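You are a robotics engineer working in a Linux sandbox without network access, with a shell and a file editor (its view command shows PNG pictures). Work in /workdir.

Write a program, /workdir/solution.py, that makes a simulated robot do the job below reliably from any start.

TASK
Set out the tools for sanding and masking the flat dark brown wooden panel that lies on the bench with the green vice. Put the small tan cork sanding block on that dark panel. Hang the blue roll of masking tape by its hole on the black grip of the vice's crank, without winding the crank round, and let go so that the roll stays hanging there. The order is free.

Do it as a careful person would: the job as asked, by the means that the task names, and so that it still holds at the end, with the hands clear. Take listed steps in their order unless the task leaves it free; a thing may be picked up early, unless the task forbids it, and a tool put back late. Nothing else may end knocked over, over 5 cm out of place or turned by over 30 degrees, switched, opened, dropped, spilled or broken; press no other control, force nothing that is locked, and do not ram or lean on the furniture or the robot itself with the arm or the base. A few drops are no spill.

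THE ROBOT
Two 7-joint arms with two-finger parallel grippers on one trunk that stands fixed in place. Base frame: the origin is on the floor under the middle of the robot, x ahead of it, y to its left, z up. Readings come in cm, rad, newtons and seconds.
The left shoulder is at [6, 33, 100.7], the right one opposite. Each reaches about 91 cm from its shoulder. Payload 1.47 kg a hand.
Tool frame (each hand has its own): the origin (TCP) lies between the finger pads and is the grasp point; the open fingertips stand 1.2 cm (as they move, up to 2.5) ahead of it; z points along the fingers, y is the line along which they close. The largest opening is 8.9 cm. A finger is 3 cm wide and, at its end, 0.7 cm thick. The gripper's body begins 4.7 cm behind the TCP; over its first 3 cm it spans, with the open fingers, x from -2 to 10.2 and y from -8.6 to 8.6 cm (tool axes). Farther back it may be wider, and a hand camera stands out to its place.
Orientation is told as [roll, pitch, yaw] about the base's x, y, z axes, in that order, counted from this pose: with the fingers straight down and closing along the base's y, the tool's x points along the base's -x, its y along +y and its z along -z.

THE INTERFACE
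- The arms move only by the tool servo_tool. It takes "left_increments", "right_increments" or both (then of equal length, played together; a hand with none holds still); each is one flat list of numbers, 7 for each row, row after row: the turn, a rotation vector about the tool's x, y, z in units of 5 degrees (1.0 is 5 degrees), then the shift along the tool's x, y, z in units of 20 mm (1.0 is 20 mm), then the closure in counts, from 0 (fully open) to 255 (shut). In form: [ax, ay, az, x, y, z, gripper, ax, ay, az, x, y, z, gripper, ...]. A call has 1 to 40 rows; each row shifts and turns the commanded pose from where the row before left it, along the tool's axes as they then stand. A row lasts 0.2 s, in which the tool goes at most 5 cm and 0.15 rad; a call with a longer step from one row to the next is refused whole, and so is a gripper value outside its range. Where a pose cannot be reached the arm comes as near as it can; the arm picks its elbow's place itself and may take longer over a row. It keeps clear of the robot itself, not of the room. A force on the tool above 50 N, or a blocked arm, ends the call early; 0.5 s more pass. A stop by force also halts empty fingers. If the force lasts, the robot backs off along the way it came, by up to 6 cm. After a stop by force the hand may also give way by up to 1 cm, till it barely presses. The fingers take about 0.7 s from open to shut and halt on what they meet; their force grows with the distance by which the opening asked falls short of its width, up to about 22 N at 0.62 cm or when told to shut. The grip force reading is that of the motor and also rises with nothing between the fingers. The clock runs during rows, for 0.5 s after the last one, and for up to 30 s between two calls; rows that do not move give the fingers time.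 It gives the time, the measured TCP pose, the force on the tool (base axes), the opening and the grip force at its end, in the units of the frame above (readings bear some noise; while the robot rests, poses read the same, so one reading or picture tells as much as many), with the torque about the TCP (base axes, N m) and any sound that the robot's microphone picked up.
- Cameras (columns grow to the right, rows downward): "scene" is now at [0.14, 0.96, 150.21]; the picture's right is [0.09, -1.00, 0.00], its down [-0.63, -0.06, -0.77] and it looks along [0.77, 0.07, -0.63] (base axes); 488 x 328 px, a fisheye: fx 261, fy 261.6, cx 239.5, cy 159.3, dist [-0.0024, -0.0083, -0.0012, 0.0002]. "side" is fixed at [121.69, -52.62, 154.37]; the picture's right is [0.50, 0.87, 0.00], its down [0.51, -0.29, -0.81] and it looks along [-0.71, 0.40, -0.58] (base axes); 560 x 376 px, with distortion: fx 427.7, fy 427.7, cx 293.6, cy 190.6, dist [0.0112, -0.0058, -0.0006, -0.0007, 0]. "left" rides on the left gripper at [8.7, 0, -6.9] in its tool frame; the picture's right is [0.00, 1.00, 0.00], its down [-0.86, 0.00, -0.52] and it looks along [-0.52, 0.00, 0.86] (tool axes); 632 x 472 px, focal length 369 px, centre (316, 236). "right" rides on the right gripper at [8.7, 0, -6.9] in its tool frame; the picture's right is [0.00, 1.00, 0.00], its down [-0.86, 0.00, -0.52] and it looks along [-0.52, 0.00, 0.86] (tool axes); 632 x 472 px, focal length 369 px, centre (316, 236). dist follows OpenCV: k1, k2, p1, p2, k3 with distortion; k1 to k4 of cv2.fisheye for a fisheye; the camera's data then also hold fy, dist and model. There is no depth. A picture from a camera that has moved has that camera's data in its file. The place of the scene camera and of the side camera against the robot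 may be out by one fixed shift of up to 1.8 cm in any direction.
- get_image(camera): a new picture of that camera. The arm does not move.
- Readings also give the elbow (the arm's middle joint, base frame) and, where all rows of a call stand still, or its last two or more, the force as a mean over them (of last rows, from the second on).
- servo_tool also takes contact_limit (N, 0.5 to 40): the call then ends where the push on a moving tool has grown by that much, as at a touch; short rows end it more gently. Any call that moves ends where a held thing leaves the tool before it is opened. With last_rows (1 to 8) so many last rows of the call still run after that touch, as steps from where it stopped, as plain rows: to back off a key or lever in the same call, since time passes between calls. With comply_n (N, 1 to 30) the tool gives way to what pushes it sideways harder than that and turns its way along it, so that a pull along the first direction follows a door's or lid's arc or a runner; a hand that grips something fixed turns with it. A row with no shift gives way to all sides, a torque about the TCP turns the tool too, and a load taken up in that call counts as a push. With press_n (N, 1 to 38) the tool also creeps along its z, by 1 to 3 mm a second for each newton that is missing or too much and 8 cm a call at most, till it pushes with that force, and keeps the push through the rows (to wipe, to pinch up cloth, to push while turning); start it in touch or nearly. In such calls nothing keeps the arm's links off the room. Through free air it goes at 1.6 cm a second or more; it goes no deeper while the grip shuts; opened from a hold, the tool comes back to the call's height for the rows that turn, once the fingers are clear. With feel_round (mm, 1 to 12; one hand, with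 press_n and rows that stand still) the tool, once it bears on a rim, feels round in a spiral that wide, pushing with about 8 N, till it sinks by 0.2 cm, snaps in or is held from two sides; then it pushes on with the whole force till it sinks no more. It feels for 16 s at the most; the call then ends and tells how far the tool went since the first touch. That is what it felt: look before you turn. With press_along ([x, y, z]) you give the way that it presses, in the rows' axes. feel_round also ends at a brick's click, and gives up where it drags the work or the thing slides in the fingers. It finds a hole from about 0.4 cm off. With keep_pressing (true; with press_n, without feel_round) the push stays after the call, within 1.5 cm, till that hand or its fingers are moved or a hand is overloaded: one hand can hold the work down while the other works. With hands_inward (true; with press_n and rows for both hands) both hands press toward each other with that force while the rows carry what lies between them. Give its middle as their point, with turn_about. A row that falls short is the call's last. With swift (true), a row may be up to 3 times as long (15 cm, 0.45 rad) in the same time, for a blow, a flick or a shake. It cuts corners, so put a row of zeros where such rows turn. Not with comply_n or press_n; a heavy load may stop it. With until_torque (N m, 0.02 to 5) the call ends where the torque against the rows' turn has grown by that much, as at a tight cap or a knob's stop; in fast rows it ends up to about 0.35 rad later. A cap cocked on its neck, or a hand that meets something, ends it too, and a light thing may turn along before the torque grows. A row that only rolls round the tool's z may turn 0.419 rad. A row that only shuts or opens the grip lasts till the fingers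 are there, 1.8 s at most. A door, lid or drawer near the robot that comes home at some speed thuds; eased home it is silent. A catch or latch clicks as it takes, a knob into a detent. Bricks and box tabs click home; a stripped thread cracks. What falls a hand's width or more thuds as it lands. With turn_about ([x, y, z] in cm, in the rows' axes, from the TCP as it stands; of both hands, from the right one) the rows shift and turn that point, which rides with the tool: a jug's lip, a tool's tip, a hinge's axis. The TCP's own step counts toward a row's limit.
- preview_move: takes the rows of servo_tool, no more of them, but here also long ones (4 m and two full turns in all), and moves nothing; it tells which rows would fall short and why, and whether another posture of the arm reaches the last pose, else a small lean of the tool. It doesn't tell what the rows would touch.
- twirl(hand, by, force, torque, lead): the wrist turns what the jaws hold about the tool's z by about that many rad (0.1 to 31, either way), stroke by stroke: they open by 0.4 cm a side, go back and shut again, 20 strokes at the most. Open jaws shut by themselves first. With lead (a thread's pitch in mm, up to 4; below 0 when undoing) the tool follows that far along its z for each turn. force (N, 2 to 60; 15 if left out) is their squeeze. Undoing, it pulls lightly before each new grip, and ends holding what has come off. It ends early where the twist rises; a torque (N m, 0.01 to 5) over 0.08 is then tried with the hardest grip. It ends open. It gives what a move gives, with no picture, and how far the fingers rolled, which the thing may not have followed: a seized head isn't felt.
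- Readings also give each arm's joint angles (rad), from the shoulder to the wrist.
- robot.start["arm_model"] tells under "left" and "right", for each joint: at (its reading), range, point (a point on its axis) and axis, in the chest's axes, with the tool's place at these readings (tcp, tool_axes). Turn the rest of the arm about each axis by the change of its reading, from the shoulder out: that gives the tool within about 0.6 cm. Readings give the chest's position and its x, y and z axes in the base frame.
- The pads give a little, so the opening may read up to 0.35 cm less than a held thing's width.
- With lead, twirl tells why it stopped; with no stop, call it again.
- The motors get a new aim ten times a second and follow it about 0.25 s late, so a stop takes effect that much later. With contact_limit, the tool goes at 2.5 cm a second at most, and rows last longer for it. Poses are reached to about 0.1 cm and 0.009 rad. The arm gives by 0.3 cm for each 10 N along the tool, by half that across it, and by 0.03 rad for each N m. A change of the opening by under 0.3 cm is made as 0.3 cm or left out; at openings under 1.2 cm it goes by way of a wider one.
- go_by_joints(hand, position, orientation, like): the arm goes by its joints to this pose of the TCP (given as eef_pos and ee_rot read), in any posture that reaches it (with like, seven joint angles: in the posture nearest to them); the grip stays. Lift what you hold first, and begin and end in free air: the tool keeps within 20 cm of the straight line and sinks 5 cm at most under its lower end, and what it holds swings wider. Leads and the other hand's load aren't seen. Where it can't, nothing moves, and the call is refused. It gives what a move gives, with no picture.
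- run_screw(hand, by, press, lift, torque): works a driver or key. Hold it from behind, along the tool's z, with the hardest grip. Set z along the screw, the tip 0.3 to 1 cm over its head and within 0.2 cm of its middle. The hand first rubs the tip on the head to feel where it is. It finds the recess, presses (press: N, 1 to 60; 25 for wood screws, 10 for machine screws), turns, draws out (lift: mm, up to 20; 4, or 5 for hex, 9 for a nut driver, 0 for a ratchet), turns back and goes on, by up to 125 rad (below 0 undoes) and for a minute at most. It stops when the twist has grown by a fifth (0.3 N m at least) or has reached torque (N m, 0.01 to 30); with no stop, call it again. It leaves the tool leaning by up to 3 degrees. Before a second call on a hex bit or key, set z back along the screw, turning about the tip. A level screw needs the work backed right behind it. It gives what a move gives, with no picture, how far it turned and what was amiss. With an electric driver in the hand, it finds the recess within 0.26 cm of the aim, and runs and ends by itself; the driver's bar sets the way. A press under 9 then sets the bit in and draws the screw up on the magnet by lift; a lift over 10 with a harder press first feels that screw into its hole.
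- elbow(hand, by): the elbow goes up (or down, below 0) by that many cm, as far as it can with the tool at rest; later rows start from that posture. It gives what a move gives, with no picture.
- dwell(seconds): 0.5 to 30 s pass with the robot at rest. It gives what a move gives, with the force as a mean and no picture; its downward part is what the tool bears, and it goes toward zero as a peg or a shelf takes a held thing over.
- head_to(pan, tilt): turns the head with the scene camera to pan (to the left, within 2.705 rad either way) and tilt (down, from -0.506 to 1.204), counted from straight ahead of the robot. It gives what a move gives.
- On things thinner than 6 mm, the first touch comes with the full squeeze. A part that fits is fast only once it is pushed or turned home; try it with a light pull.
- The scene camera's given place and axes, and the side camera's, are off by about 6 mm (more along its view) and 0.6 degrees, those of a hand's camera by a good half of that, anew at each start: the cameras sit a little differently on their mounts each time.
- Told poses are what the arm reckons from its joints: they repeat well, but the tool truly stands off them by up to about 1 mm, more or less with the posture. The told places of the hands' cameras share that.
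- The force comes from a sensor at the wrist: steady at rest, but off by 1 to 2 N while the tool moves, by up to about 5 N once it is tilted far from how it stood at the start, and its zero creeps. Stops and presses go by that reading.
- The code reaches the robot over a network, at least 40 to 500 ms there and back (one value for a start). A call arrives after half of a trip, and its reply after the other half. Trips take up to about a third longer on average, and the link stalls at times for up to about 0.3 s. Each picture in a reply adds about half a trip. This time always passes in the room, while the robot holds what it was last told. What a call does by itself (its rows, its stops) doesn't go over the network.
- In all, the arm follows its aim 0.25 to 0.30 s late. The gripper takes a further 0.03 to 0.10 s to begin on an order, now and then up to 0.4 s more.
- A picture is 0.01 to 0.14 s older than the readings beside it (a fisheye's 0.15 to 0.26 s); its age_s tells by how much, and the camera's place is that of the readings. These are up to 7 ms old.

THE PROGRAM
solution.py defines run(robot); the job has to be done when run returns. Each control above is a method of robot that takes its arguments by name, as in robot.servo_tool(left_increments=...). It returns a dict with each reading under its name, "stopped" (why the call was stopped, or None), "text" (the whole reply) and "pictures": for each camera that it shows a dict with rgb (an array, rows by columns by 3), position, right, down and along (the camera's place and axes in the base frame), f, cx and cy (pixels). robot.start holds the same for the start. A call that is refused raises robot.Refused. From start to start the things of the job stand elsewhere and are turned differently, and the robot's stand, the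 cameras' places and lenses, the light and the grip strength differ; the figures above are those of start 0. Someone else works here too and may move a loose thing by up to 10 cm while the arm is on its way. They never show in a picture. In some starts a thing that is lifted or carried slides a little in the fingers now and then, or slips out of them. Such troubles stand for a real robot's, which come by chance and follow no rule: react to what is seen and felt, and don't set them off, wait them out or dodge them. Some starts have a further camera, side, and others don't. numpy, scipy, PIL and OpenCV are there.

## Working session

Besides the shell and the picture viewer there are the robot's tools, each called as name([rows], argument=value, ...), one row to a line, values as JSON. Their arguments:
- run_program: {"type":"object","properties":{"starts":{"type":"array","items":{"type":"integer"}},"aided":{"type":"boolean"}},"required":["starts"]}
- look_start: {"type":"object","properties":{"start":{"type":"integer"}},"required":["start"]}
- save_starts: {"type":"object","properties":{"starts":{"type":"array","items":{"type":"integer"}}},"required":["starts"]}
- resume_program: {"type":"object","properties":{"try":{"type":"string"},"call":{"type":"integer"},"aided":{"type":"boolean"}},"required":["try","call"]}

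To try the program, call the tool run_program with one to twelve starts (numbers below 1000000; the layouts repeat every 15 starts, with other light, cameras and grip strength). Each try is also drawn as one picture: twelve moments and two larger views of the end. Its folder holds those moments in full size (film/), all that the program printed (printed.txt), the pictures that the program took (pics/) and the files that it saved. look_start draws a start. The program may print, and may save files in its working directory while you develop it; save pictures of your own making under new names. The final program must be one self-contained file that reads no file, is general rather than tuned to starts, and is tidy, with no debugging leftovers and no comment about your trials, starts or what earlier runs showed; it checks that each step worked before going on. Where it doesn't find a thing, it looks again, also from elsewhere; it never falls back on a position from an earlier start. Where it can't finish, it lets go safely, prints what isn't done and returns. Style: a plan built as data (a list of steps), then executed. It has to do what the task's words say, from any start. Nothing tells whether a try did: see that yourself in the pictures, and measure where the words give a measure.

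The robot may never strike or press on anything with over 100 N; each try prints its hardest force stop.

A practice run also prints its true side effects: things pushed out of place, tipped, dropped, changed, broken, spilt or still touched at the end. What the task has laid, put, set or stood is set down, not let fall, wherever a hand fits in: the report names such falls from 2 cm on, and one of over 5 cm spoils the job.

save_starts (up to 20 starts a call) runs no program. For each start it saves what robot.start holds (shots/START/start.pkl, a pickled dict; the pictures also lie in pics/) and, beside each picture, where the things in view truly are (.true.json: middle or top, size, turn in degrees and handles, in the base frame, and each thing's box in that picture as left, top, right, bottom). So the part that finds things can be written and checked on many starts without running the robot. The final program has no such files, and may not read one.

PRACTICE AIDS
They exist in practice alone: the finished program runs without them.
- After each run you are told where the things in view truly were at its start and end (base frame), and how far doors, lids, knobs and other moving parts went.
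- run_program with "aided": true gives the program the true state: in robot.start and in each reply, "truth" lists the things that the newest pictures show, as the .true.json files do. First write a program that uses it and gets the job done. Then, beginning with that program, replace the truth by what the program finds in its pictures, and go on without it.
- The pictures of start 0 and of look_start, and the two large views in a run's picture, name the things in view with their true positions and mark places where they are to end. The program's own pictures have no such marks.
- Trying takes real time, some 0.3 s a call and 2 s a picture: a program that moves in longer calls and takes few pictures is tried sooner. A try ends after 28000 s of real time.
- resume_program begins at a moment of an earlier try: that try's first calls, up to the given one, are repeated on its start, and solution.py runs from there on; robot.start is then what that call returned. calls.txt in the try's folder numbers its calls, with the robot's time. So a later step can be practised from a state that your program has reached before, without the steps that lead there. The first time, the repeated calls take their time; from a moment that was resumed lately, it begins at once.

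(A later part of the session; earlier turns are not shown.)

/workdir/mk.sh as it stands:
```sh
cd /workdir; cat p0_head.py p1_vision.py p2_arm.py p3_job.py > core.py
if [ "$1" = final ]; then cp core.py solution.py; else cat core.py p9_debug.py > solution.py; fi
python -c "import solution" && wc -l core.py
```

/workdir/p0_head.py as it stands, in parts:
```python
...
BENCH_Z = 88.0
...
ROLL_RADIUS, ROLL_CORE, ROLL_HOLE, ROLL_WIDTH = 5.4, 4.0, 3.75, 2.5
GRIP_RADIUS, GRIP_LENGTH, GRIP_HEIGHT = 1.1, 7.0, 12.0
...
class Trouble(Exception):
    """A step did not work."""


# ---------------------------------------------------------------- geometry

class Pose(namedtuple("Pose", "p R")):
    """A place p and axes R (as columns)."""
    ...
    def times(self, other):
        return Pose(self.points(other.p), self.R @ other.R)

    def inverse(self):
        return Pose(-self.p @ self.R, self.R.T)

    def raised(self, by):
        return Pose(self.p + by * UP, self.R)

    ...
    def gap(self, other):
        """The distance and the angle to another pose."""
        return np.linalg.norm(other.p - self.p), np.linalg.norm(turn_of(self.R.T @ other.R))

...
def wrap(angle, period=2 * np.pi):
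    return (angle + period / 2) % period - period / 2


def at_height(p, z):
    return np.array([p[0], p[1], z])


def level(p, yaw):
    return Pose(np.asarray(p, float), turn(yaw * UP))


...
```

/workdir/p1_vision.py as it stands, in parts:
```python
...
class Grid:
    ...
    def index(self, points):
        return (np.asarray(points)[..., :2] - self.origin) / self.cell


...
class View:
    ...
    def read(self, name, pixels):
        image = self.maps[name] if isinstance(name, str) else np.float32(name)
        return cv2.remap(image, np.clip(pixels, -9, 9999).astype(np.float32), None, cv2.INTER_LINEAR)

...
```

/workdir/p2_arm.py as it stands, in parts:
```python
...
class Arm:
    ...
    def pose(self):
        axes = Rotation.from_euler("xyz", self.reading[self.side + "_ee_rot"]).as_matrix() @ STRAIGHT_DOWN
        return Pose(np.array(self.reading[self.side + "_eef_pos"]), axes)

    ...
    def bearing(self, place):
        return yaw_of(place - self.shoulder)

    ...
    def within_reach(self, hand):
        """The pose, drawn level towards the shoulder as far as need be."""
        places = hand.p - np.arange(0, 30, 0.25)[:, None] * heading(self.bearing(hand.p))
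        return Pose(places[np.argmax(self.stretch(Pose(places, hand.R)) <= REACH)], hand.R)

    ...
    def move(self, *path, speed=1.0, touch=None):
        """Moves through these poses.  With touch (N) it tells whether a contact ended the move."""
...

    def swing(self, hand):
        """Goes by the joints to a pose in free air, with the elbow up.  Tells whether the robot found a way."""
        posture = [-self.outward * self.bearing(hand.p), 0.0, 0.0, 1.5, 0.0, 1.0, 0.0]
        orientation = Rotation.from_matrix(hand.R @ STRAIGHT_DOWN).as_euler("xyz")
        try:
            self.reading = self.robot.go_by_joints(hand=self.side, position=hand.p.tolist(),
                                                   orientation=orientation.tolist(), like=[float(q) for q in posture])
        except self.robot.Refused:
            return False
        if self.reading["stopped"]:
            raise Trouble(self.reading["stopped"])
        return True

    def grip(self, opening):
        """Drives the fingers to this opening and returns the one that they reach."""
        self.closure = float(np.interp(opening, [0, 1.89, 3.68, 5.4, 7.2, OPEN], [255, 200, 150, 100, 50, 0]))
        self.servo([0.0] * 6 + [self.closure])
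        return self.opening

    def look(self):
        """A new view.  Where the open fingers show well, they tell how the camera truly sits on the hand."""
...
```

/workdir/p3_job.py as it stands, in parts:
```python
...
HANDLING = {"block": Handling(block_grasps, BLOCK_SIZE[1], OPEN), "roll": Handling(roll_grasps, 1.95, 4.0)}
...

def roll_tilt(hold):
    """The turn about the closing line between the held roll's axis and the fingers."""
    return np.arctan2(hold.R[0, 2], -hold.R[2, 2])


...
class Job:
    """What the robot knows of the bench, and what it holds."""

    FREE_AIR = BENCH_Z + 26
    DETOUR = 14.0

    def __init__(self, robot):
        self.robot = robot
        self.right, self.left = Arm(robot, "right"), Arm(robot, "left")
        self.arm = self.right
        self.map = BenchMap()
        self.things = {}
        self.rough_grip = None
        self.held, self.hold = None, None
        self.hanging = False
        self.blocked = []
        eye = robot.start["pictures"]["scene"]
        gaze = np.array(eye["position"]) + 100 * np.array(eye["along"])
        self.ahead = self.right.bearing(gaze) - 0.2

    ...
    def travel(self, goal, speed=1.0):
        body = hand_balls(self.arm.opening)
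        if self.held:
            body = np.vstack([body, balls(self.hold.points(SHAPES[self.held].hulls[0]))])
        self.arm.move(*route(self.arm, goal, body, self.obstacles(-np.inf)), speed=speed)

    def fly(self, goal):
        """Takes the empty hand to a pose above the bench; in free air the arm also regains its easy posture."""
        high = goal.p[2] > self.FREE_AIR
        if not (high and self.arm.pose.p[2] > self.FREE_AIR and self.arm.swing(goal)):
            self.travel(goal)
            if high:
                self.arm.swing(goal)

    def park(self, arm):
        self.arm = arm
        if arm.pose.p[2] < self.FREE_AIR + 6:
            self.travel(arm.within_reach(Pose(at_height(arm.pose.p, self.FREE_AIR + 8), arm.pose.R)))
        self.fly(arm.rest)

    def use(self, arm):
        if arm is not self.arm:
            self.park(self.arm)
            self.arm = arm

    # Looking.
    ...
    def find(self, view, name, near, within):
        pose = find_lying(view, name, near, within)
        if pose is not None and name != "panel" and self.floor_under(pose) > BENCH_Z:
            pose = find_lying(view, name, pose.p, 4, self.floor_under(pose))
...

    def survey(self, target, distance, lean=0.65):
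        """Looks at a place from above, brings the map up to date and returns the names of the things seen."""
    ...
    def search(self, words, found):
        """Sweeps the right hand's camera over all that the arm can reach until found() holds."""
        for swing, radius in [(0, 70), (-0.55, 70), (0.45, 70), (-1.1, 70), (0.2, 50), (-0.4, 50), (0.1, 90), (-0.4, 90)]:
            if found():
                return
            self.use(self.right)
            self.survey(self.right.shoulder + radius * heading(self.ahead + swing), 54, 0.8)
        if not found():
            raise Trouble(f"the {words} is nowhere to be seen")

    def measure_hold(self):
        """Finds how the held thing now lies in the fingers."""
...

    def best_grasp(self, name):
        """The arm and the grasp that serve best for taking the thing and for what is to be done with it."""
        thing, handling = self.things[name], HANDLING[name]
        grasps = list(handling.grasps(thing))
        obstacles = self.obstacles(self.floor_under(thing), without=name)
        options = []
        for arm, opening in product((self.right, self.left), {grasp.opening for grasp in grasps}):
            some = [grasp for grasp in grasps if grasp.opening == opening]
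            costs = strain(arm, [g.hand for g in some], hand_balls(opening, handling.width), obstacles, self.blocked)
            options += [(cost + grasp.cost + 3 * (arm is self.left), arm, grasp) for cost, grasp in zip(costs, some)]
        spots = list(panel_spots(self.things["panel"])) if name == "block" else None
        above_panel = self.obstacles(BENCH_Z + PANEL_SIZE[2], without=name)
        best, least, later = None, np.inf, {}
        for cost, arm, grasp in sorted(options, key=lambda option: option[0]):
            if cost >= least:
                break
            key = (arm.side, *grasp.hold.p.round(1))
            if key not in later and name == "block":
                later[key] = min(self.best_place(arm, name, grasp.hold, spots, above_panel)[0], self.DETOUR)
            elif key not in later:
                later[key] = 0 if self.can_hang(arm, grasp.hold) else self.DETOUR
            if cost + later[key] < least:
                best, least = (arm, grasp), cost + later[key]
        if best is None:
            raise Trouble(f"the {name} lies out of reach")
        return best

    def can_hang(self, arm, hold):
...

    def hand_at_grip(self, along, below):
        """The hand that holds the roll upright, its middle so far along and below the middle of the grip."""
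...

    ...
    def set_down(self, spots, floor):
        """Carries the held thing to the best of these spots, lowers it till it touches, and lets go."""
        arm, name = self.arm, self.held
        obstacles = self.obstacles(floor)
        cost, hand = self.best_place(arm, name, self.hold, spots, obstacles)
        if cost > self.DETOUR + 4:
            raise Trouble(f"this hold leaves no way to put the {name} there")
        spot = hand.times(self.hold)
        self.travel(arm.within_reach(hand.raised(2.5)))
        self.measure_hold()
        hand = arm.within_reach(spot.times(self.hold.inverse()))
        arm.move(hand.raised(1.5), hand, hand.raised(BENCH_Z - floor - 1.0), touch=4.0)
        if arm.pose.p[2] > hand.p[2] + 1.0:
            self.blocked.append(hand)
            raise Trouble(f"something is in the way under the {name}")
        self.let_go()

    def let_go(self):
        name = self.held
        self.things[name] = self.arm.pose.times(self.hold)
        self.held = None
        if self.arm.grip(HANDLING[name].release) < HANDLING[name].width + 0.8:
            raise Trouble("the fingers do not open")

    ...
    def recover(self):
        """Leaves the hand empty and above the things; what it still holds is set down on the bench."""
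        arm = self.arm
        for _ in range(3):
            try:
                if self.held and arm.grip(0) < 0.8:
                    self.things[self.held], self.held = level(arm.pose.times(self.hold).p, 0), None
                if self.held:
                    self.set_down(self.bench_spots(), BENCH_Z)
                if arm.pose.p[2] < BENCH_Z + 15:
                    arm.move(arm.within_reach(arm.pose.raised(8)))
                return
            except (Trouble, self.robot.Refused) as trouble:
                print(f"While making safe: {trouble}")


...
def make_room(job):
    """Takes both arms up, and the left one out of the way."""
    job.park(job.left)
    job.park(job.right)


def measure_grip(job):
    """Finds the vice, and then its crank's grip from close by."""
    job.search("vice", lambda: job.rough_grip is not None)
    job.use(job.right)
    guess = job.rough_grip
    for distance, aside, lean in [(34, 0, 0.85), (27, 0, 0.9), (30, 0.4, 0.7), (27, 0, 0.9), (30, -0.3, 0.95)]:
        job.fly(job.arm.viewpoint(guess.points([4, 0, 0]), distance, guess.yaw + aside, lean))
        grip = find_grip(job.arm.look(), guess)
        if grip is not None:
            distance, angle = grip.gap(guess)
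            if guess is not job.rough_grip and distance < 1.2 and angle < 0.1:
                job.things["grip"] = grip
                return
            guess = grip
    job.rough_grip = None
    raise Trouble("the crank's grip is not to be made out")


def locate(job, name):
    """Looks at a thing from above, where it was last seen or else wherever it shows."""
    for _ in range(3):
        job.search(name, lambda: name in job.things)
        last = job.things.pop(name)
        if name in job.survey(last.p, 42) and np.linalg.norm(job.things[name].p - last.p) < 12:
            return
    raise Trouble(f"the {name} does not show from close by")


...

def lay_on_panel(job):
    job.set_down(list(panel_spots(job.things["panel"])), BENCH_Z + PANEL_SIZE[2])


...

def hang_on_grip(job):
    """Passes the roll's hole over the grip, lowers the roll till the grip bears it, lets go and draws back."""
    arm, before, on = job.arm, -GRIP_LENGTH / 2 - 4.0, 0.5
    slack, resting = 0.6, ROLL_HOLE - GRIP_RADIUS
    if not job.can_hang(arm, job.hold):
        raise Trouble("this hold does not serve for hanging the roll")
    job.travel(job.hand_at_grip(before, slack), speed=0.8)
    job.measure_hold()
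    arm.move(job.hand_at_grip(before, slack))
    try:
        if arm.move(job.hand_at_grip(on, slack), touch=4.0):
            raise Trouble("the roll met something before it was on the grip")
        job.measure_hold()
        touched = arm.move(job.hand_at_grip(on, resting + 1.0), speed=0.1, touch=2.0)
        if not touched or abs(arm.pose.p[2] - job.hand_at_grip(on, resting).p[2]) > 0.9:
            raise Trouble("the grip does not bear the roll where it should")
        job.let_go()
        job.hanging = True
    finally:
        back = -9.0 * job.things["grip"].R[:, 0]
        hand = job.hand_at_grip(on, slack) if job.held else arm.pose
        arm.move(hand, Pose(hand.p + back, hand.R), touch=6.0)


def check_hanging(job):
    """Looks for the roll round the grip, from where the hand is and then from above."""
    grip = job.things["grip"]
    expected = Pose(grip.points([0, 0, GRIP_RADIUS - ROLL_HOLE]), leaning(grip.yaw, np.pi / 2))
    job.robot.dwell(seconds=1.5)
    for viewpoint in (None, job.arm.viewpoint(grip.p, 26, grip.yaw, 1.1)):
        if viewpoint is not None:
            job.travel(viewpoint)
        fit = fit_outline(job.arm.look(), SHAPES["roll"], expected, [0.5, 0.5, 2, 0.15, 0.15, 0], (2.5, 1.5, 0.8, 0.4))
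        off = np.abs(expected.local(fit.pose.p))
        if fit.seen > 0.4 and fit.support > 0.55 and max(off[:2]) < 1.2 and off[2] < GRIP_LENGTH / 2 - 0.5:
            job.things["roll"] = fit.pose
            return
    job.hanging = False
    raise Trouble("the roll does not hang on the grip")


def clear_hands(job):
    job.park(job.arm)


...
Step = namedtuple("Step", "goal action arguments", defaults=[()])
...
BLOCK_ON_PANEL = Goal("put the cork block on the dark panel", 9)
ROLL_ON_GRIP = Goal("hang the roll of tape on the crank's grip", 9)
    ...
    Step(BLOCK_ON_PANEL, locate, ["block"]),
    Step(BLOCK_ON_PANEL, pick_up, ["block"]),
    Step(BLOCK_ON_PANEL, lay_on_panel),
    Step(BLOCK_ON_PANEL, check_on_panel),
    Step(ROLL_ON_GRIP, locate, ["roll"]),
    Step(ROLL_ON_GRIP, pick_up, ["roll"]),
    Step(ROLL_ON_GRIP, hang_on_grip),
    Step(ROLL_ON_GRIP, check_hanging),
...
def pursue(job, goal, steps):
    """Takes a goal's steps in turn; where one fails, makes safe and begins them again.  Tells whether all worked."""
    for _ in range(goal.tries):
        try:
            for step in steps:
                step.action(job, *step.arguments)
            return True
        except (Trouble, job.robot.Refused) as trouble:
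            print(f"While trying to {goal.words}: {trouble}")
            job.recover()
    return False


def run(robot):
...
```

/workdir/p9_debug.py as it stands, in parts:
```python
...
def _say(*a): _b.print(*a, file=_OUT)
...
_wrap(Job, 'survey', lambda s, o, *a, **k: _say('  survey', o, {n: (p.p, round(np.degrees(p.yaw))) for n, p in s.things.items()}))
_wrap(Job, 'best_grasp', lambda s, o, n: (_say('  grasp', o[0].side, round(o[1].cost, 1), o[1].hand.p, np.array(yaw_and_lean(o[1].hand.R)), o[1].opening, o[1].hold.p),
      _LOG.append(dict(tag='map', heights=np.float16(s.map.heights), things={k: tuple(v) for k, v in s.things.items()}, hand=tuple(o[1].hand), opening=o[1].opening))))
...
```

```bash
cd /workdir && wc -l p*.py; cat > o.sh <<'E'
grep -v '      fit' $1/out.txt | sed 's/stopped in //; s/  */ /g; s/(right hand): the force on the tool//' | cut -c1-${2:-210}
E
sh o.sh runs/008_start2
```

```text
  150 p0_head.py
  244 p1_vision.py
  210 p2_arm.py
  444 p3_job.py
   52 p9_debug.py
 1100 total
== make_room 0.4
 move t=1.4 l p=[ 37.42 11.53 122.01] yl=[3.14 0. ] q=[ 0.9 -0.21 -0.24 1.51 -0.05 1.83 -2.49] F=[-0.1, 0.5, 0.1] w=8.88 err [-0.02 0.02 0.01] top 122.0
 swing True t=5.3 l p=[ 36.7 51.88 127.94] yl=[0.55 0.3 ] q=[-0.52 -0.43 -0.02 1.63 -0.01 1.65 0.01] F=[0.2, 0.0, 0.4] w=8.88 
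 move t=7.0 r p=[ 34.37 -18.72 121.99] yl=[ 3.14 -0. ] q=[ 1.19 -0.47 -0.45 1.69 -0.21 1.88 -2.43] F=[0.2, 0.2, 0.2] w=8.88 err [ 0.01 0.04 -0.01] top 122.0
 swing True t=10.8 r p=[ 36.66 -51.79 128.01] yl=[-0.55 0.3 ] q=[-0.55 -0.43 -0. 1.62 -0. 1.65 0. ] F=[-0.1, 0.0, 0.1] w=8.88 
== measure_grip 0.5
 swing True t=12.8 r p=[ 60.97 -36.05 129.01] yl=[-0.05 0.79] q=[-0.07 -0.22 0.01 1.71 0. 0.86 -0. ] F=[0.2, 0.1, 0.6] w=8.88 
 look 0 [('cork', [87.4, -14.3, 89.7], -67.0, 0), ('waln', [80.2, -37.7, 88.9], 87.0, 0), ('mask', [65.8, -13.9, 89.2], 20.0, 0)]
 survey ['panel', 'block', 'roll'] {'panel': (([ 79.89, -37.85, 88.9 ]), 87), 'block': (([ 87.24, -14.67, 89.7 ]), 24), 'roll': (([ 65.86, -14.27, 89.25]), 0)}
 swing True t=16.1 r p=[ 51.33 -64.27 129.15] yl=[-0.61 0.8 ] q=[-0.58 -0.23 -0.02 1.72 -0.01 0.85 0.01] F=[0.1, -0.3, 0.1] w=8.88 
 look 1 [('cork', [87.4, -14.3, 89.7], -67.0, 0), ('waln', [80.2, -37.7, 88.9], 87.0, 0), ('mask', [65.8, -13.9, 89.2], 20.0, 0)]
 survey ['panel'] {'panel': (([ 79.67, -37.88, 88.9 ]), 86), 'block': (([ 87.24, -14.67, 89.7 ]), 24), 'roll': (([ 65.86, -14.27, 89.25]), 0)}
 swing True t=19.9 r p=[ 56.88 -12. 129.17] yl=[0.39 0.8 ] q=[ 0.4 -0.23 -0.01 1.72 0.01 0.85 -0.01] F=[0.0, -0.3, 0.0] w=8.88 
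 look 2 [('cork', [87.4, -14.3, 89.7], -67.0, 0), ('waln', [80.2, -37.7, 88.9], 87.0, 0), ('mask', [65.8, -13.9, 89.2], 20.0, 0)]
 survey ['panel', 'block', 'roll'] {'panel': (([ 80.02, -37.81, 88.9 ]), 86), 'block': (([ 87.35, -14.35, 89.7 ]), 22), 'roll': (([ 65.74, -14.09, 89.25]), 0)}
 swing True t=23.6 r p=[ 49.14 4.99 121.32] yl=[0.1 0.85] q=[-0.11 -0.17 0.92 1.78 -0.53 0.87 0.96] F=[0.3, -0.4, -0.2] w=8.88 
 look 3 [('cork', [87.4, -14.3, 89.7], -67.0, 0), ('waln', [80.2, -37.7, 88.9], 87.0, 0), ('mask', [65.8, -13.9, 89.2], 20.0, 0)]
 swing True t=26.2 r p=[ 42.57 9.93 114.13] yl=[-0. 0.9] q=[-0.39 -0.31 1.33 1.9 -0.59 0.87 1.3 ] F=[-0.1, -0.1, 0.0] w=8.88 
 look 4 [('cork', [87.4, -14.3, 89.7], -67.0, 0), ('waln', [80.2, -37.7, 88.9], 87.0, 0), ('mask', [65.8, -13.9, 89.2], 20.0, 0)]
>>> Done: get ready and find the vice
== locate panel 2.5
 swing True t=29.6 r p=[ 72.73 -37.37 118.98] yl=[-0.06 0.65] q=[-0.07 0.21 0. 1.42 0. 0.86 -0. ] F=[0.2, -0.4, 0.3] w=8.88 
 look 5 [('cork', [87.4, -14.3, 89.7], -67.0, 0), ('waln', [80.2, -37.7, 88.9], 87.0, 0), ('mask', [65.8, -13.9, 89.2], 20.0, 0)]
 survey ['panel', 'block'] {'block': (([ 87.35, -14.7 , 89.7 ]), 23), 'roll': (([ 65.74, -14.09, 89.25]), 0), 'grip': (([ 47.92, 9.97, 100. ]), -1), 'panel': (([ 80.07, -37.83, 88.9 ]), 87)}
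== locate block 2.9
 swing True t=32.0 r p=[ 78.72 -16.54 118.55] yl=[0.22 0.7 ] q=[ 0.23 0.51 -0.01 1.03 0. 0.91 0. ] F=[0.2, 0.1, -0.2] w=8.88 
 look 6 [('cork', [87.4, -14.3, 89.7], -67.0, 0), ('waln', [80.2, -37.7, 88.9], 87.0, 0), ('mask', [65.8, -13.9, 89.2], 20.0, 0)]
 survey ['panel', 'block', 'roll'] {'roll': (([ 65.99, -13.94, 89.25]), 0), 'grip': (([ 47.92, 9.97, 100. ]), -1), 'panel': (([ 80.08, -38.06, 88.9 ]), 86), 'block': (([ 87.39, -14.33, 89.7 ]), 23)}
== pick_up block 3.2
 grasp right 1.4 [ 86.93 -14.53 91.02] [0.4 0.68] 8.88 [-0.43 0. 1.34]
 grip 8.88 8.88
 move t=37.2 r p=[ 86.99 -14.5 101.01] yl=[0.4 0.68] q=[ 0.15 0.95 0.11 0.79 0.07 0.74 -0.26] F=[0.0, -0.3, 0.1] w=8.88 err [ 0.06 0.03 -0.01] top 118.6
 look 8 [('cork', [87.4, -14.3, 89.7], -67.0, 0), ('waln', [80.2, -37.7, 88.9], 87.0, 0), ('mask', [65.8, -13.9, 89.2], 20.0, 0)]
 move t=39.4 r p=[ 86.96 -14.52 94.74] yl=[0.4 0.68] q=[ 0.15 0.96 0.11 0.95 0.08 0.58 -0.27] F=[0.2, -0.2, -0.1] w=8.88 err [-0.04 -0.01 -0.08] top 94.8
 look 9 [('cork', [87.4, -14.3, 89.7], -67.0, 0), ('waln', [80.2, -37.7, 88.9], 87.0, 0), ('mask', [65.8, -13.9, 89.2], 20.0, 0)]
 move t=42.3 r p=[ 86.91 -14.43 91.11] yl=[0.4 0.68] q=[ 0.15 0.99 0.12 0.99 0.08 0.5 -0.28] F=[0.1, -0.2, 0.1] w=8.88 err [-0.02 0.05 0.09] top 92.5
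 grip 0 6.19
 move t=46.1 r p=[ 86.88 -14.49 93.59] yl=[0.39 0.67] q=[ 0.15 0.97 0.11 0.96 0.08 0.56 -0.27] F=[0.1, -0.2, -0.9] w=6.19 err [-0.04 -0.04 -0.06] top 93.6
 look 10 [('cork', [87.3, -14.3, 92.1], -67.0, 0), ('waln', [80.2, -37.7, 88.9], 87.0, 0), ('mask', [65.8, -13.9, 89.2], 20.0, 0)]
 hold [-0.62 -0.05 1.78] tilt 0.71
== lay_on_panel 3.7
 move t=52.7 r p=[ 79.75 -37.46 95.71] yl=[-1.11 0.71] q=[ 0.52 0.94 -0.76 1.09 -0.08 0.98 1.24] F=[0.0, -0.2, -0.7] w=6.19 err [ 0.03 -0. -0.04] top 98.2
 look 11 [('cork', [80.0, -38.0, 94.3], -153.0, 2), ('waln', [80.2, -37.7, 88.9], 87.0, 0), ('mask', [65.8, -13.9, 89.2], 20.0, 0)]
 hold [-0.66 -0.03 1.92] tilt 0.73
 move t=55.5 r p=[ 79.75 -37.34 93.13] yl=[-1.11 0.73] q=[ 0.54 0.96 -0.77 1.15 -0.09 0.92 1.28] F=[0.1, -0.3, 0.4] w=6.19 row 3  changed by as much as was asked; the err [0.05 0.03 2.56] top 94.9
 grip 8.88 8.88
== check_on_panel 3.8
 move t=61.4 r p=[ 72.9 -37.42 119. ] yl=[-0.07 0.65] q=[ 0.31 0.24 -0.44 1.4 0.14 0.88 -0.08] F=[0.1, 0.0, -0.2] w=8.88 err [0.06 0.1 0.01] top 119.0
 swing True t=63.0 r p=[ 72.85 -37.47 118.97] yl=[-0.06 0.65] q=[-0.07 0.22 0. 1.41 0. 0.87 -0. ] F=[0.0, 0.0, 0.1] w=8.88 
 look 12 [('cork', [80.0, -37.9, 91.5], -154.0, 0), ('waln', [80.2, -37.7, 88.9], 87.0, 0), ('mask', [65.8, -13.9, 89.2], 20.0, 0)]
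 survey ['panel', 'block'] {'roll': (([ 65.99, -13.94, 89.25]), 0), 'grip': (([ 47.92, 9.97, 100. ]), -1), 'panel': (([ 80.09, -37.84, 88.9 ]), 87), 'block': (([ 79.84, -37.98, 91.5 ]), -243)}
>>> Done: put the cork block on the dark panel
== locate roll 4.3
 swing True t=65.4 r p=[ 58.93 -16.02 118.97] yl=[0.31 0.65] q=[ 0.29 -0.19 0.02 1.89 0. 0.79 0. ] F=[0.1, 0.0, 0.4] w=8.88 
 look 13 [('cork', [80.0, -37.9, 91.5], -154.0, 0), ('waln', [80.2, -37.7, 88.9], 87.0, 0), ('mask', [65.8, -13.9, 89.2], 20.0, 0)]
 survey ['block', 'roll'] {'grip': (([ 47.92, 9.97, 100. ]), -1), 'panel': (([ 80.09, -37.84, 88.9 ]), 87), 'block': (([ 79.3 , -36.86, 91.5 ]), -243), 'roll': (([ 65.76, -14.01, 89.25]), 0)}
== pick_up roll 4.8
 grasp right 0.0 [ 66.55 -18.52 90.8 ] [0.17 0. ] 4.6 [-0. -4.57 1.55]
 grip 4.6 4.65
 move t=71.1 r p=[ 66.55 -18.52 100.85] yl=[0.17 0. ] q=[ 0.24 0.54 -0.01 1.19 0.01 1.41 0.06] F=[0.1, 0.1, 0.2] w=4.65 err [-0. -0. 0.05] top 119.0
 look 15 [('cork', [80.0, -37.9, 91.5], -154.0, 0), ('waln', [80.2, -37.7, 88.9], 87.0, 0), ('mask', [65.8, -13.9, 89.2], 20.0, 0)]
 move t=73.3 r p=[ 66.61 -18.51 94.59] yl=[0.18 0. ] q=[ 0.24 0.55 -0.01 1.35 0.01 1.24 0.06] F=[0.0, 0.0, 0.3] w=4.65 err [-0.05 -0.01 -0.01] top 94.6
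 look 16 [('cork', [80.0, -37.9, 91.5], -154.0, 0), ('waln', [80.2, -37.7, 88.9], 87.0, 0), ('mask', [65.8, -13.9, 89.2], 20.0, 0)]
 move t=76.2 r p=[ 66.71 -18.45 90.79] yl=[0.18 0. ] q=[ 0.24 0.58 -0.01 1.41 0.01 1.15 0.06] F=[-0.1, 0.0, 0.2] w=4.65 err [-0.01 0.04 -0.01] top 92.3
 grip 0 1.99
 move t=79.4 r p=[ 66.73 -18.48 93.28] yl=[ 0.18 -0. ] q=[ 0.24 0.57 -0.01 1.36 0.01 1.22 0.06] F=[0.0, 0.2, -1.0] w=1.99 err [ 0.02 -0.02 -0.04] top 93.3
 look 17 [('cork', [80.0, -37.9, 91.5], -154.0, 0), ('waln', [80.2, -37.7, 88.9], 87.0, 0), ('mask', [66.0, -14.0, 91.7], 19.0, 0)]
 hold [ 0.21 -4.41 1.56] tilt 0.01
== hang_on_grip 5.1
 move t=88.5 r p=[38.82 5.82 99.15] yl=[-0.01 1.58] q=[ 0.62 0.21 0.74 2.38 -1.81 1.58 2.52] F=[0.2, -0.6, -1.2] w=1.99 err [ 0.03 0.11 -0.02] top 99.5
 look 18 [('cork', [80.0, -37.9, 91.5], -154.0, 0), ('waln', [80.2, -37.7, 88.9], 87.0, 0), ('mask', [40.5, 10.2, 99.3], 92.0, 90)]
 hold [ 0.24 -4.31 1.51] tilt -0.0
 move t=90.4 r p=[38.81 5.79 99.12] yl=[-0.02 1.58] q=[ 0.63 0.21 0.75 2.37 -1.81 1.58 2.52] F=[0.0, -0.7, -1.2] w=1.99 err [-0.03 -0.02 -0.05] top 99.2
 move t=94.5 r p=[46.94 5.53 99.19] yl=[-0.02 1.57] q=[ 0.52 0.26 0.64 2.29 -1.99 1.44 2.49] F=[0.0, -0.4, -0.9] w=1.99 err [ 0.1 -0.15 0.02] top 99.2
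 look 19 [('cork', [80.0, -37.9, 91.5], -154.0, 0), ('waln', [80.2, -37.7, 88.9], 87.0, 0), ('mask', [48.6, 10.0, 99.3], 88.0, 90)]
 hold [ 0.26 -4.35 1.46] tilt -0.01
 move t=96.3 r p=[46.92 5.56 99.17] yl=[-0.02 1.57] q=[ 0.53 0.26 0.64 2.29 -1.99 1.45 2.49] F=[0.1, -0.7, -0.8] w=1.99 row 2  changed by as much as was asked; the err [ 0.04 -0.08 3.07] top 96.1
 move t=100.8 r p=[37.91 5.84 99.24] yl=[-0.02 1.56] q=[ 0.64 0.18 0.75 2.38 -1.78 1.56 2.51] F=[-0.1, -0.4, -0.9] w=1.99 err [0.03 0.05 0.09] top 99.2
>>> While trying to hang the roll of tape on the crank's grip: the grip does not bear the roll where it should
 grip 0 1.99
 move t=108.2 r p=[ 66.23 -13.27 93.12] yl=[ 0.39 -0.01] q=[ 0.74 0.7 -0.65 1.28 0.41 1.3 -0.29] F=[0.4, 0.1, -0.6] w=1.99 err [-0.09 0.01 -0.09] top 99.4
 look 20 [('cork', [80.0, -37.9, 91.5], -154.0, 0), ('waln', [80.2, -37.7, 88.9], 87.0, 0), ('mask', [64.6, -9.0, 91.6], 31.0, 1)]
 hold [ 0.23 -4.4 1.53] tilt 0.0
 move t=110.9 r p=[ 66.45 -13.27 90.8 ] yl=[ 0.39 -0. ] q=[ 0.74 0.71 -0.63 1.32 0.42 1.24 -0.3 ] F=[0.4, 0.0, -0.1] w=1.99 row 3  changed by as much as was asked; the err [0.1 0.06 1.02] top 92.3
 grip 4.0 4.0
 move t=114.0 r p=[ 66.41 -13.3 98.86] yl=[0.39 0. ] q=[ 0.69 0.68 -0.63 1.14 0.38 1.44 -0.26] F=[0.2, 0.0, 0.2] w=4.0 err [-0.04 -0.03 0.06] top 98.8
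== locate roll 5.5
 move t=117.4 r p=[ 58.15 -11.9 118.98] yl=[0.39 0.65] q=[ 1.11 -0.21 -0.65 1.85 -0.2 0.81 0.13] F=[-0.1, 0.1, 0.3] w=4.0 err [-0.08 -0.06 -0.01] top 119.0
 swing True t=119.3 r p=[ 58.24 -11.87 118.98] yl=[0.38 0.65] q=[ 0.39 -0.16 -0.01 1.86 -0. 0.8 0.01] F=[-0.3, 0.0, 0.1] w=4.0 
 grip 8.88 8.88
 look 21 [('cork', [80.0, -37.9, 91.5], -154.0, 0), ('waln', [80.2, -37.7, 88.9], 87.0, 0), ('mask', [64.8, -9.0, 89.2], 31.0, 0)]
 survey ['panel', 'block', 'roll'] {'grip': (([ 47.92, 9.97, 100. ]), -1), 'panel': (([ 80.09, -38.28, 88.9 ]), 87), 'block': (([ 79.39, -36.93, 91.5 ]), -241), 'roll': (([64.76, -9.14, 89.25]), 0)}
== pick_up roll 6.0
 grasp right 0.0 [ 66.32 -13.44 90.8 ] [0.35 0. ] 4.6 [-0. -4.57 1.55]
 grip 4.6 4.56
 move t=126.3 r p=[ 66.25 -13.48 100.75] yl=[ 0.35 -0. ] q=[ 0.33 0.6 -0.03 1.09 0.02 1.45 -0.05] F=[-0.2, 0.0, 0.4] w=4.56 err [-0.07 -0.04 -0.05] top 119.0
 look 23 [('cork', [80.0, -37.9, 91.5], -154.0, 0), ('waln', [80.2, -37.7, 88.9], 87.0, 0), ('mask', [64.8, -9.0, 89.2], 31.0, 0)]
 move t=128.6 r p=[ 66.43 -13.36 94.53] yl=[0.35 0. ] q=[ 0.34 0.6 -0.03 1.27 0.02 1.27 -0.04] F=[0.1, -0.2, 0.1] w=4.56 err [-0.01 0.01 -0.07] top 94.6
 look 24 [('cork', [80.0, -37.9, 91.5], -154.0, 0), ('waln', [80.2, -37.7, 88.9], 87.0, 0), ('mask', [64.8, -9.0, 89.2], 31.0, 0)]
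 move t=131.4 r p=[ 66.51 -13.36 90.91] yl=[ 0.35 -0. ] q=[ 0.34 0.63 -0.03 1.33 0.02 1.19 -0.04] F=[0.2, 0.1, 0.2] w=4.56 err [0.01 0.02 0.11] top 92.3
 grip 0 1.99
 move t=134.5 r p=[ 66.56 -13.35 93.33] yl=[ 0.35 -0. ] q=[ 0.33 0.62 -0.03 1.28 0.02 1.25 -0.04] F=[0.3, 0.0, -1.0] w=1.99 err [ 0.05 0.04 -0.02] top 93.4
 look 25 [('cork', [80.0, -37.9, 91.5], -154.0, 0), ('waln', [80.2, -37.7, 88.9], 87.0, 0), ('mask', [65.0, -9.1, 91.7], 29.0, 0)]
 hold [ 0.16 -4.46 1.6 ] tilt 0.0
== hang_on_grip 6.3
 move t=143.5 r p=[38.78 5.66 99.23] yl=[-0.02 1.58] q=[ 0.66 0.2 0.71 2.38 -1.8 1.57 2.52] F=[0.1, -0.4, -0.9] w=1.99 err [ 0.03 -0. -0.01] top 101.8
 look 26 [('cork', [80.0, -37.9, 91.5], -154.0, 0), ('waln', [80.2, -37.7, 88.9], 87.0, 0), ('mask', [40.5, 10.1, 99.3], 93.0, 91)]
 hold [ 0.24 -4.4 1.53] tilt -0.01
 move t=145.3 r p=[38.8 5.76 99.21] yl=[-0.02 1.56] q=[ 0.66 0.19 0.71 2.38 -1.8 1.55 2.52] F=[0.1, -0.3, -0.8] w=1.99 err [-0.02 0.04 0.03] top 99.2
 move t=149.3 r p=[46.84 5.57 99.09] yl=[-0.02 1.56] q=[ 0.56 0.26 0.61 2.29 -1.98 1.44 2.49] F=[0.2, -0.5, -1.1] w=1.99 err [ 0.02 -0.02 -0.09] top 99.2
 look 27 [('cork', [80.0, -37.9, 91.5], -154.0, 0), ('waln', [80.2, -37.7, 88.9], 87.0, 0), ('mask', [48.5, 10.0, 99.2], 88.0, 90)]
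 hold [ 0.27 -4.36 1.47] tilt -0.01
 move t=152.9 r p=[46.8 5.59 97.2 ] yl=[-0.02 1.56] q=[ 0.57 0.31 0.6 2.29 -2. 1.48 2.53] F=[0.1, -0.5, 0.6] w=1.99 row 11  changed by as much as was asked; the err [-0.07 -0.04 1.11] top 96.1
 grip 4.0 4.0
 move t=158.8 r p=[37.76 5.77 97.3 ] yl=[-0.02 1.56] q=[ 0.69 0.25 0.71 2.38 -1.8 1.61 2.55] F=[0.2, -0.6, 0.0] w=4.0 err [-0.04 0.03 0.11] top 97.2
== check_hanging 6.6
 look 28 [('cork', [80.0, -37.9, 91.5], -154.0, 0), ('waln', [80.2, -37.7, 88.9], 87.0, 0), ('mask', [48.5, 10.0, 97.3], 88.0, 90)]
>>> Done: hang the roll of tape on the crank's grip
== clear_hands 6.6
 move t=165.2 r p=[ 37.91 5.72 121.93] yl=[-0.02 1.56] q=[ 0.63 -0.3 0.61 2.19 -1.52 1.19 1.95] F=[0.0, -0.6, -0.1] w=4.0 err [ 0.15 -0.05 -0.07] top 122.0
 swing True t=168.4 r p=[ 36.6 -51.83 127.97] yl=[-0.55 0.3 ] q=[-0.55 -0.44 -0.01 1.63 -0. 1.65 0. ] F=[0.1, -0.1, 0.0] w=4.0 
>>> Done: take the hands clear
```

```bash
cd /workdir && python - <<'E'
def sub(f,a,b):
    s=open(f).read(); assert s.count(a)==1,(f,a,s.count(a)); open(f,'w').write(s.replace(a,b))
sub('p0_head.py','''    """A step did not work."""
''','''    """A step did not work."""


class Missing(Trouble):
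    """A thing shows nowhere within reach."""
''')
sub('p2_arm.py','''    def swing(self, hand):''','''    def feel(self, goal, touch, expected=0.0, speed=1.0):
        """Moves towards the goal until something is felt, and tells how far from it that was (None if nothing was).

        The force reading is unsteady on the move, so a touch farther out than expected counts only when it recurs.
        """
        short = np.inf
        for _ in range(6):
            if not self.move(goal, speed=speed, touch=touch):
                return None
            before, short = short, self.pose.gap(goal)[0]
            if short < expected or before - short < 0.3:
                break
            speed = 0.15
        return short

    def swing(self, hand):''')
f='p3_job.py'
sub(f,'''self.ahead = self.right.bearing(gaze) - 0.2''','''self.ahead = self.right.bearing(gaze)''')
sub(f,'''[(0, 70), (-0.55, 70), (0.45, 70), (-1.1, 70), (0.2, 50), (-0.4, 50), (0.1, 90), (-0.4, 90)]''','''self.SWEEP''')
sub(f,'''    DETOUR = 14.0
''','''    DETOUR = 14.0
    SWEEP = [(0.15, 70), (-0.4, 70), (-0.95, 70), (0.6, 70), (0.2, 50), (-0.5, 50), (0.0, 90), (-0.5, 90)]
''')
sub(f,'''raise Trouble(f"the {words} is nowhere''','''raise Missing(f"the {words} is nowhere''')
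sub(f,'''    def park(self, arm):
        self.arm = arm
        if arm.pose.p[2] < self.FREE_AIR + 6:
            self.travel(arm.within_reach(Pose(at_height(arm.pose.p, self.FREE_AIR + 8), arm.pose.R)))
        self.fly(arm.rest)

    def use(self, arm):
        if arm is not self.arm:
            self.park(self.arm)
            self.arm = arm
''','''    def rise(self):
        hand = self.arm.pose
        if hand.p[2] < self.FREE_AIR + 6:
            self.travel(self.arm.within_reach(Pose(at_height(hand.p, self.FREE_AIR + 8), hand.R)))

    def park(self):
        self.rise()
        self.fly(self.arm.rest)

    def use(self, arm):
        if arm is not self.arm:
            self.park()
            self.arm = arm
''')
sub(f,'''self.arm = self.right
        self.map''','''self.arm = self.left
        self.map''')
sub(f,'''    job.park(job.left)
    job.park(job.right)
''','''    job.use(job.right)
    job.rise()
''')
sub(f,'''"""Takes both arms up, and the left one out of the way."""''','''"""Takes the left arm out of the way and the right one up."""''')
sub(f,"    job.park(job.arm)\n","    job.park()\n")
sub(f,'''    def best_grasp(self, name):''','''    def best_grasp(self, name, arms):''')
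sub(f,'''product((self.right, self.left), {grasp''','''product(arms, {grasp''')
sub(f,'''        arm.move(hand.raised(1.5), hand, hand.raised(BENCH_Z - floor - 1.0), touch=4.0)
        if arm.pose.p[2] > hand.p[2] + 1.0:
''','''        arm.move(arm.within_reach(hand.raised(2.0)))
        beyond = floor - BENCH_Z + 1.0
        if (arm.feel(hand.raised(-beyond), 4.0, beyond + 0.6, 0.3) or 0) > beyond + 1.0:
''')
sub(f,'''    def let_go(self):''','''    def still_holds(self):
        if self.held and self.arm.grip(0) < 0.8:
            self.things[self.held], self.held = level(self.arm.pose.times(self.hold).p, 0), None
        return self.held is not None

    def let_go(self):''')
sub(f,'''                if self.held and arm.grip(0) < 0.8:
                    self.things[self.held], self.held = level(arm.pose.times(self.hold).p, 0), None
                if self.held:
''','''                if self.still_holds():
''')
sub(f,'''    job.search("vice", lambda''','''    if "grip" in job.things:
        return
    job.search("vice", lambda''')
s=open(f).read()
a=s.index('def locate(job'); b=s.index('def lay_on_panel')
s=s[:a]+'''def locate(job, name, arm=None):
    """Looks at a thing from above, where it was last seen or else wherever it shows."""
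    for _ in range(3):
        job.search(name, lambda: name in job.things)
        job.use(arm or job.right)
        last = job.things.pop(name)
        if name in job.survey(last.p, 42) and np.linalg.norm(job.things[name].p - last.p) < 12:
            return
    raise Trouble(f"the {name} does not show from close by")


def choose_arm(job, name):
    arm, _ = job.best_grasp(name, [job.right, job.left])
    if arm is not job.arm:
        locate(job, name, arm)


def pick_up(job, name):
    """Comes down on the thing, checking on the way that it still lies there, grips it and lifts it a little."""
    arm, grasp = job.best_grasp(name, [job.arm])
    thing, hand = job.things[name], grasp.hand
    arm.grip(grasp.opening)
    for go, height in ((job.travel, 10.0), (arm.move, 3.8)):
        go(arm.within_reach(hand.raised(height)))
        seen = job.find(arm.look(), name, thing.p, 12)
        if seen is None:
            raise Trouble(f"the {name} is no longer there")
        seen = job.things[name] = level(seen.p, thing.yaw + wrap(seen.yaw - thing.yaw, np.pi))
        distance, angle = seen.gap(thing)
        if distance > 1.2 or angle > 0.1:
            raise Trouble(f"the {name} has moved")
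        thing, hand = seen, seen.times(thing.inverse()).times(hand)
    arm.move(arm.within_reach(hand.raised(3.5)))
    short = arm.feel(hand, 4.0, 0.5)
    if short is not None:
        if short > 0.8:
            job.blocked.append(hand)
            raise Trouble(f"the hand met something on its way down to the {name}")
        arm.move(arm.pose.raised(0.3))
    if abs(arm.grip(0) - HANDLING[name].width) > 0.6:
        arm.grip(grasp.opening)
        raise Trouble(f"the fingers missed the {name}")
    job.held, job.hold = name, arm.pose.inverse().times(hand).times(grasp.hold)
    del job.things[name]
    arm.move(arm.within_reach(arm.pose.raised(2.5)), speed=0.5)
    job.measure_hold()


'''+s[b:]
a=s.index('def hang_on_grip'); b=s.index('def check_hanging')
s=s[:a]+'''def carry_to_grip(job):
    """Brings the roll upright before the grip, and lines its hole up with it."""
    if not job.can_hang(job.arm, job.hold):
        raise Trouble("this hold does not serve for hanging the roll")
    job.travel(job.hand_at_grip(*BEFORE_GRIP), speed=0.8)
    job.measure_hold()
    job.arm.move(job.hand_at_grip(*BEFORE_GRIP))


def hang_on_grip(job):
    """Passes the roll's hole over the grip, lowers the roll till the grip bears it, lets go and draws back."""
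    arm = job.arm
    try:
        if (arm.feel(job.hand_at_grip(*ROUND_GRIP), 4.0) or 0) > 0.5:
            raise Trouble("the roll met something before it was on the grip")
        job.measure_hold()
        short = arm.feel(job.hand_at_grip(*ON_GRIP).raised(-1.0), 3.0, 1.4, 0.1)
        if short is None or short > 2.0:
            raise Trouble("the grip does not bear the roll where it should")
        job.let_go()
    except Trouble:
        if job.still_holds():
            arm.move(job.hand_at_grip(*ROUND_GRIP))
            arm.feel(job.hand_at_grip(*BEFORE_GRIP), 6.0)
            raise
        arm.grip(HANDLING["roll"].release)
    arm.feel(Pose(arm.pose.p - 9.0 * job.things["grip"].R[:, 0], arm.pose.R), 4.0)


'''+s[b:]
s=s.replace('''            job.things["roll"] = fit.pose
            return
    job.hanging = False
''','''            job.things["roll"], job.hanging = fit.pose, True
            return
''')
s=s.replace('''

def roll_tilt(hold):''','''

# Where the roll's middle goes: how far along the grip from its middle, and how far below it.
BEFORE_GRIP, ROUND_GRIP, ON_GRIP = (-GRIP_LENGTH / 2 - 4.0, 0.6), (0.5, 0.6), (0.5, ROLL_HOLE - GRIP_RADIUS)


def roll_tilt(hold):''')
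s=s.replace('''    Step(BLOCK_ON_PANEL, pick_up''','''    Step(BLOCK_ON_PANEL, choose_arm, ["block"]),
    Step(BLOCK_ON_PANEL, pick_up''').replace('''    Step(ROLL_ON_GRIP, locate, ["roll"]),
''','''    Step(ROLL_ON_GRIP, measure_grip),
    Step(ROLL_ON_GRIP, locate, ["roll"]),
    Step(ROLL_ON_GRIP, choose_arm, ["roll"]),
''').replace('''    Step(ROLL_ON_GRIP, hang_on_grip),''','''    Step(ROLL_ON_GRIP, carry_to_grip),
    Step(ROLL_ON_GRIP, hang_on_grip),''').replace('''            job.recover()
    return False''','''            job.recover()
            if isinstance(trouble, Missing):
                break
    return False''')
open(f,'w').write(s)
sub('p9_debug.py',"lambda s, o, n: (_say('  grasp'","lambda s, o, n, a: len(a) == 1 and (_say('  grasp'")
E
sh mk.sh
```

```text
1096 core.py
```

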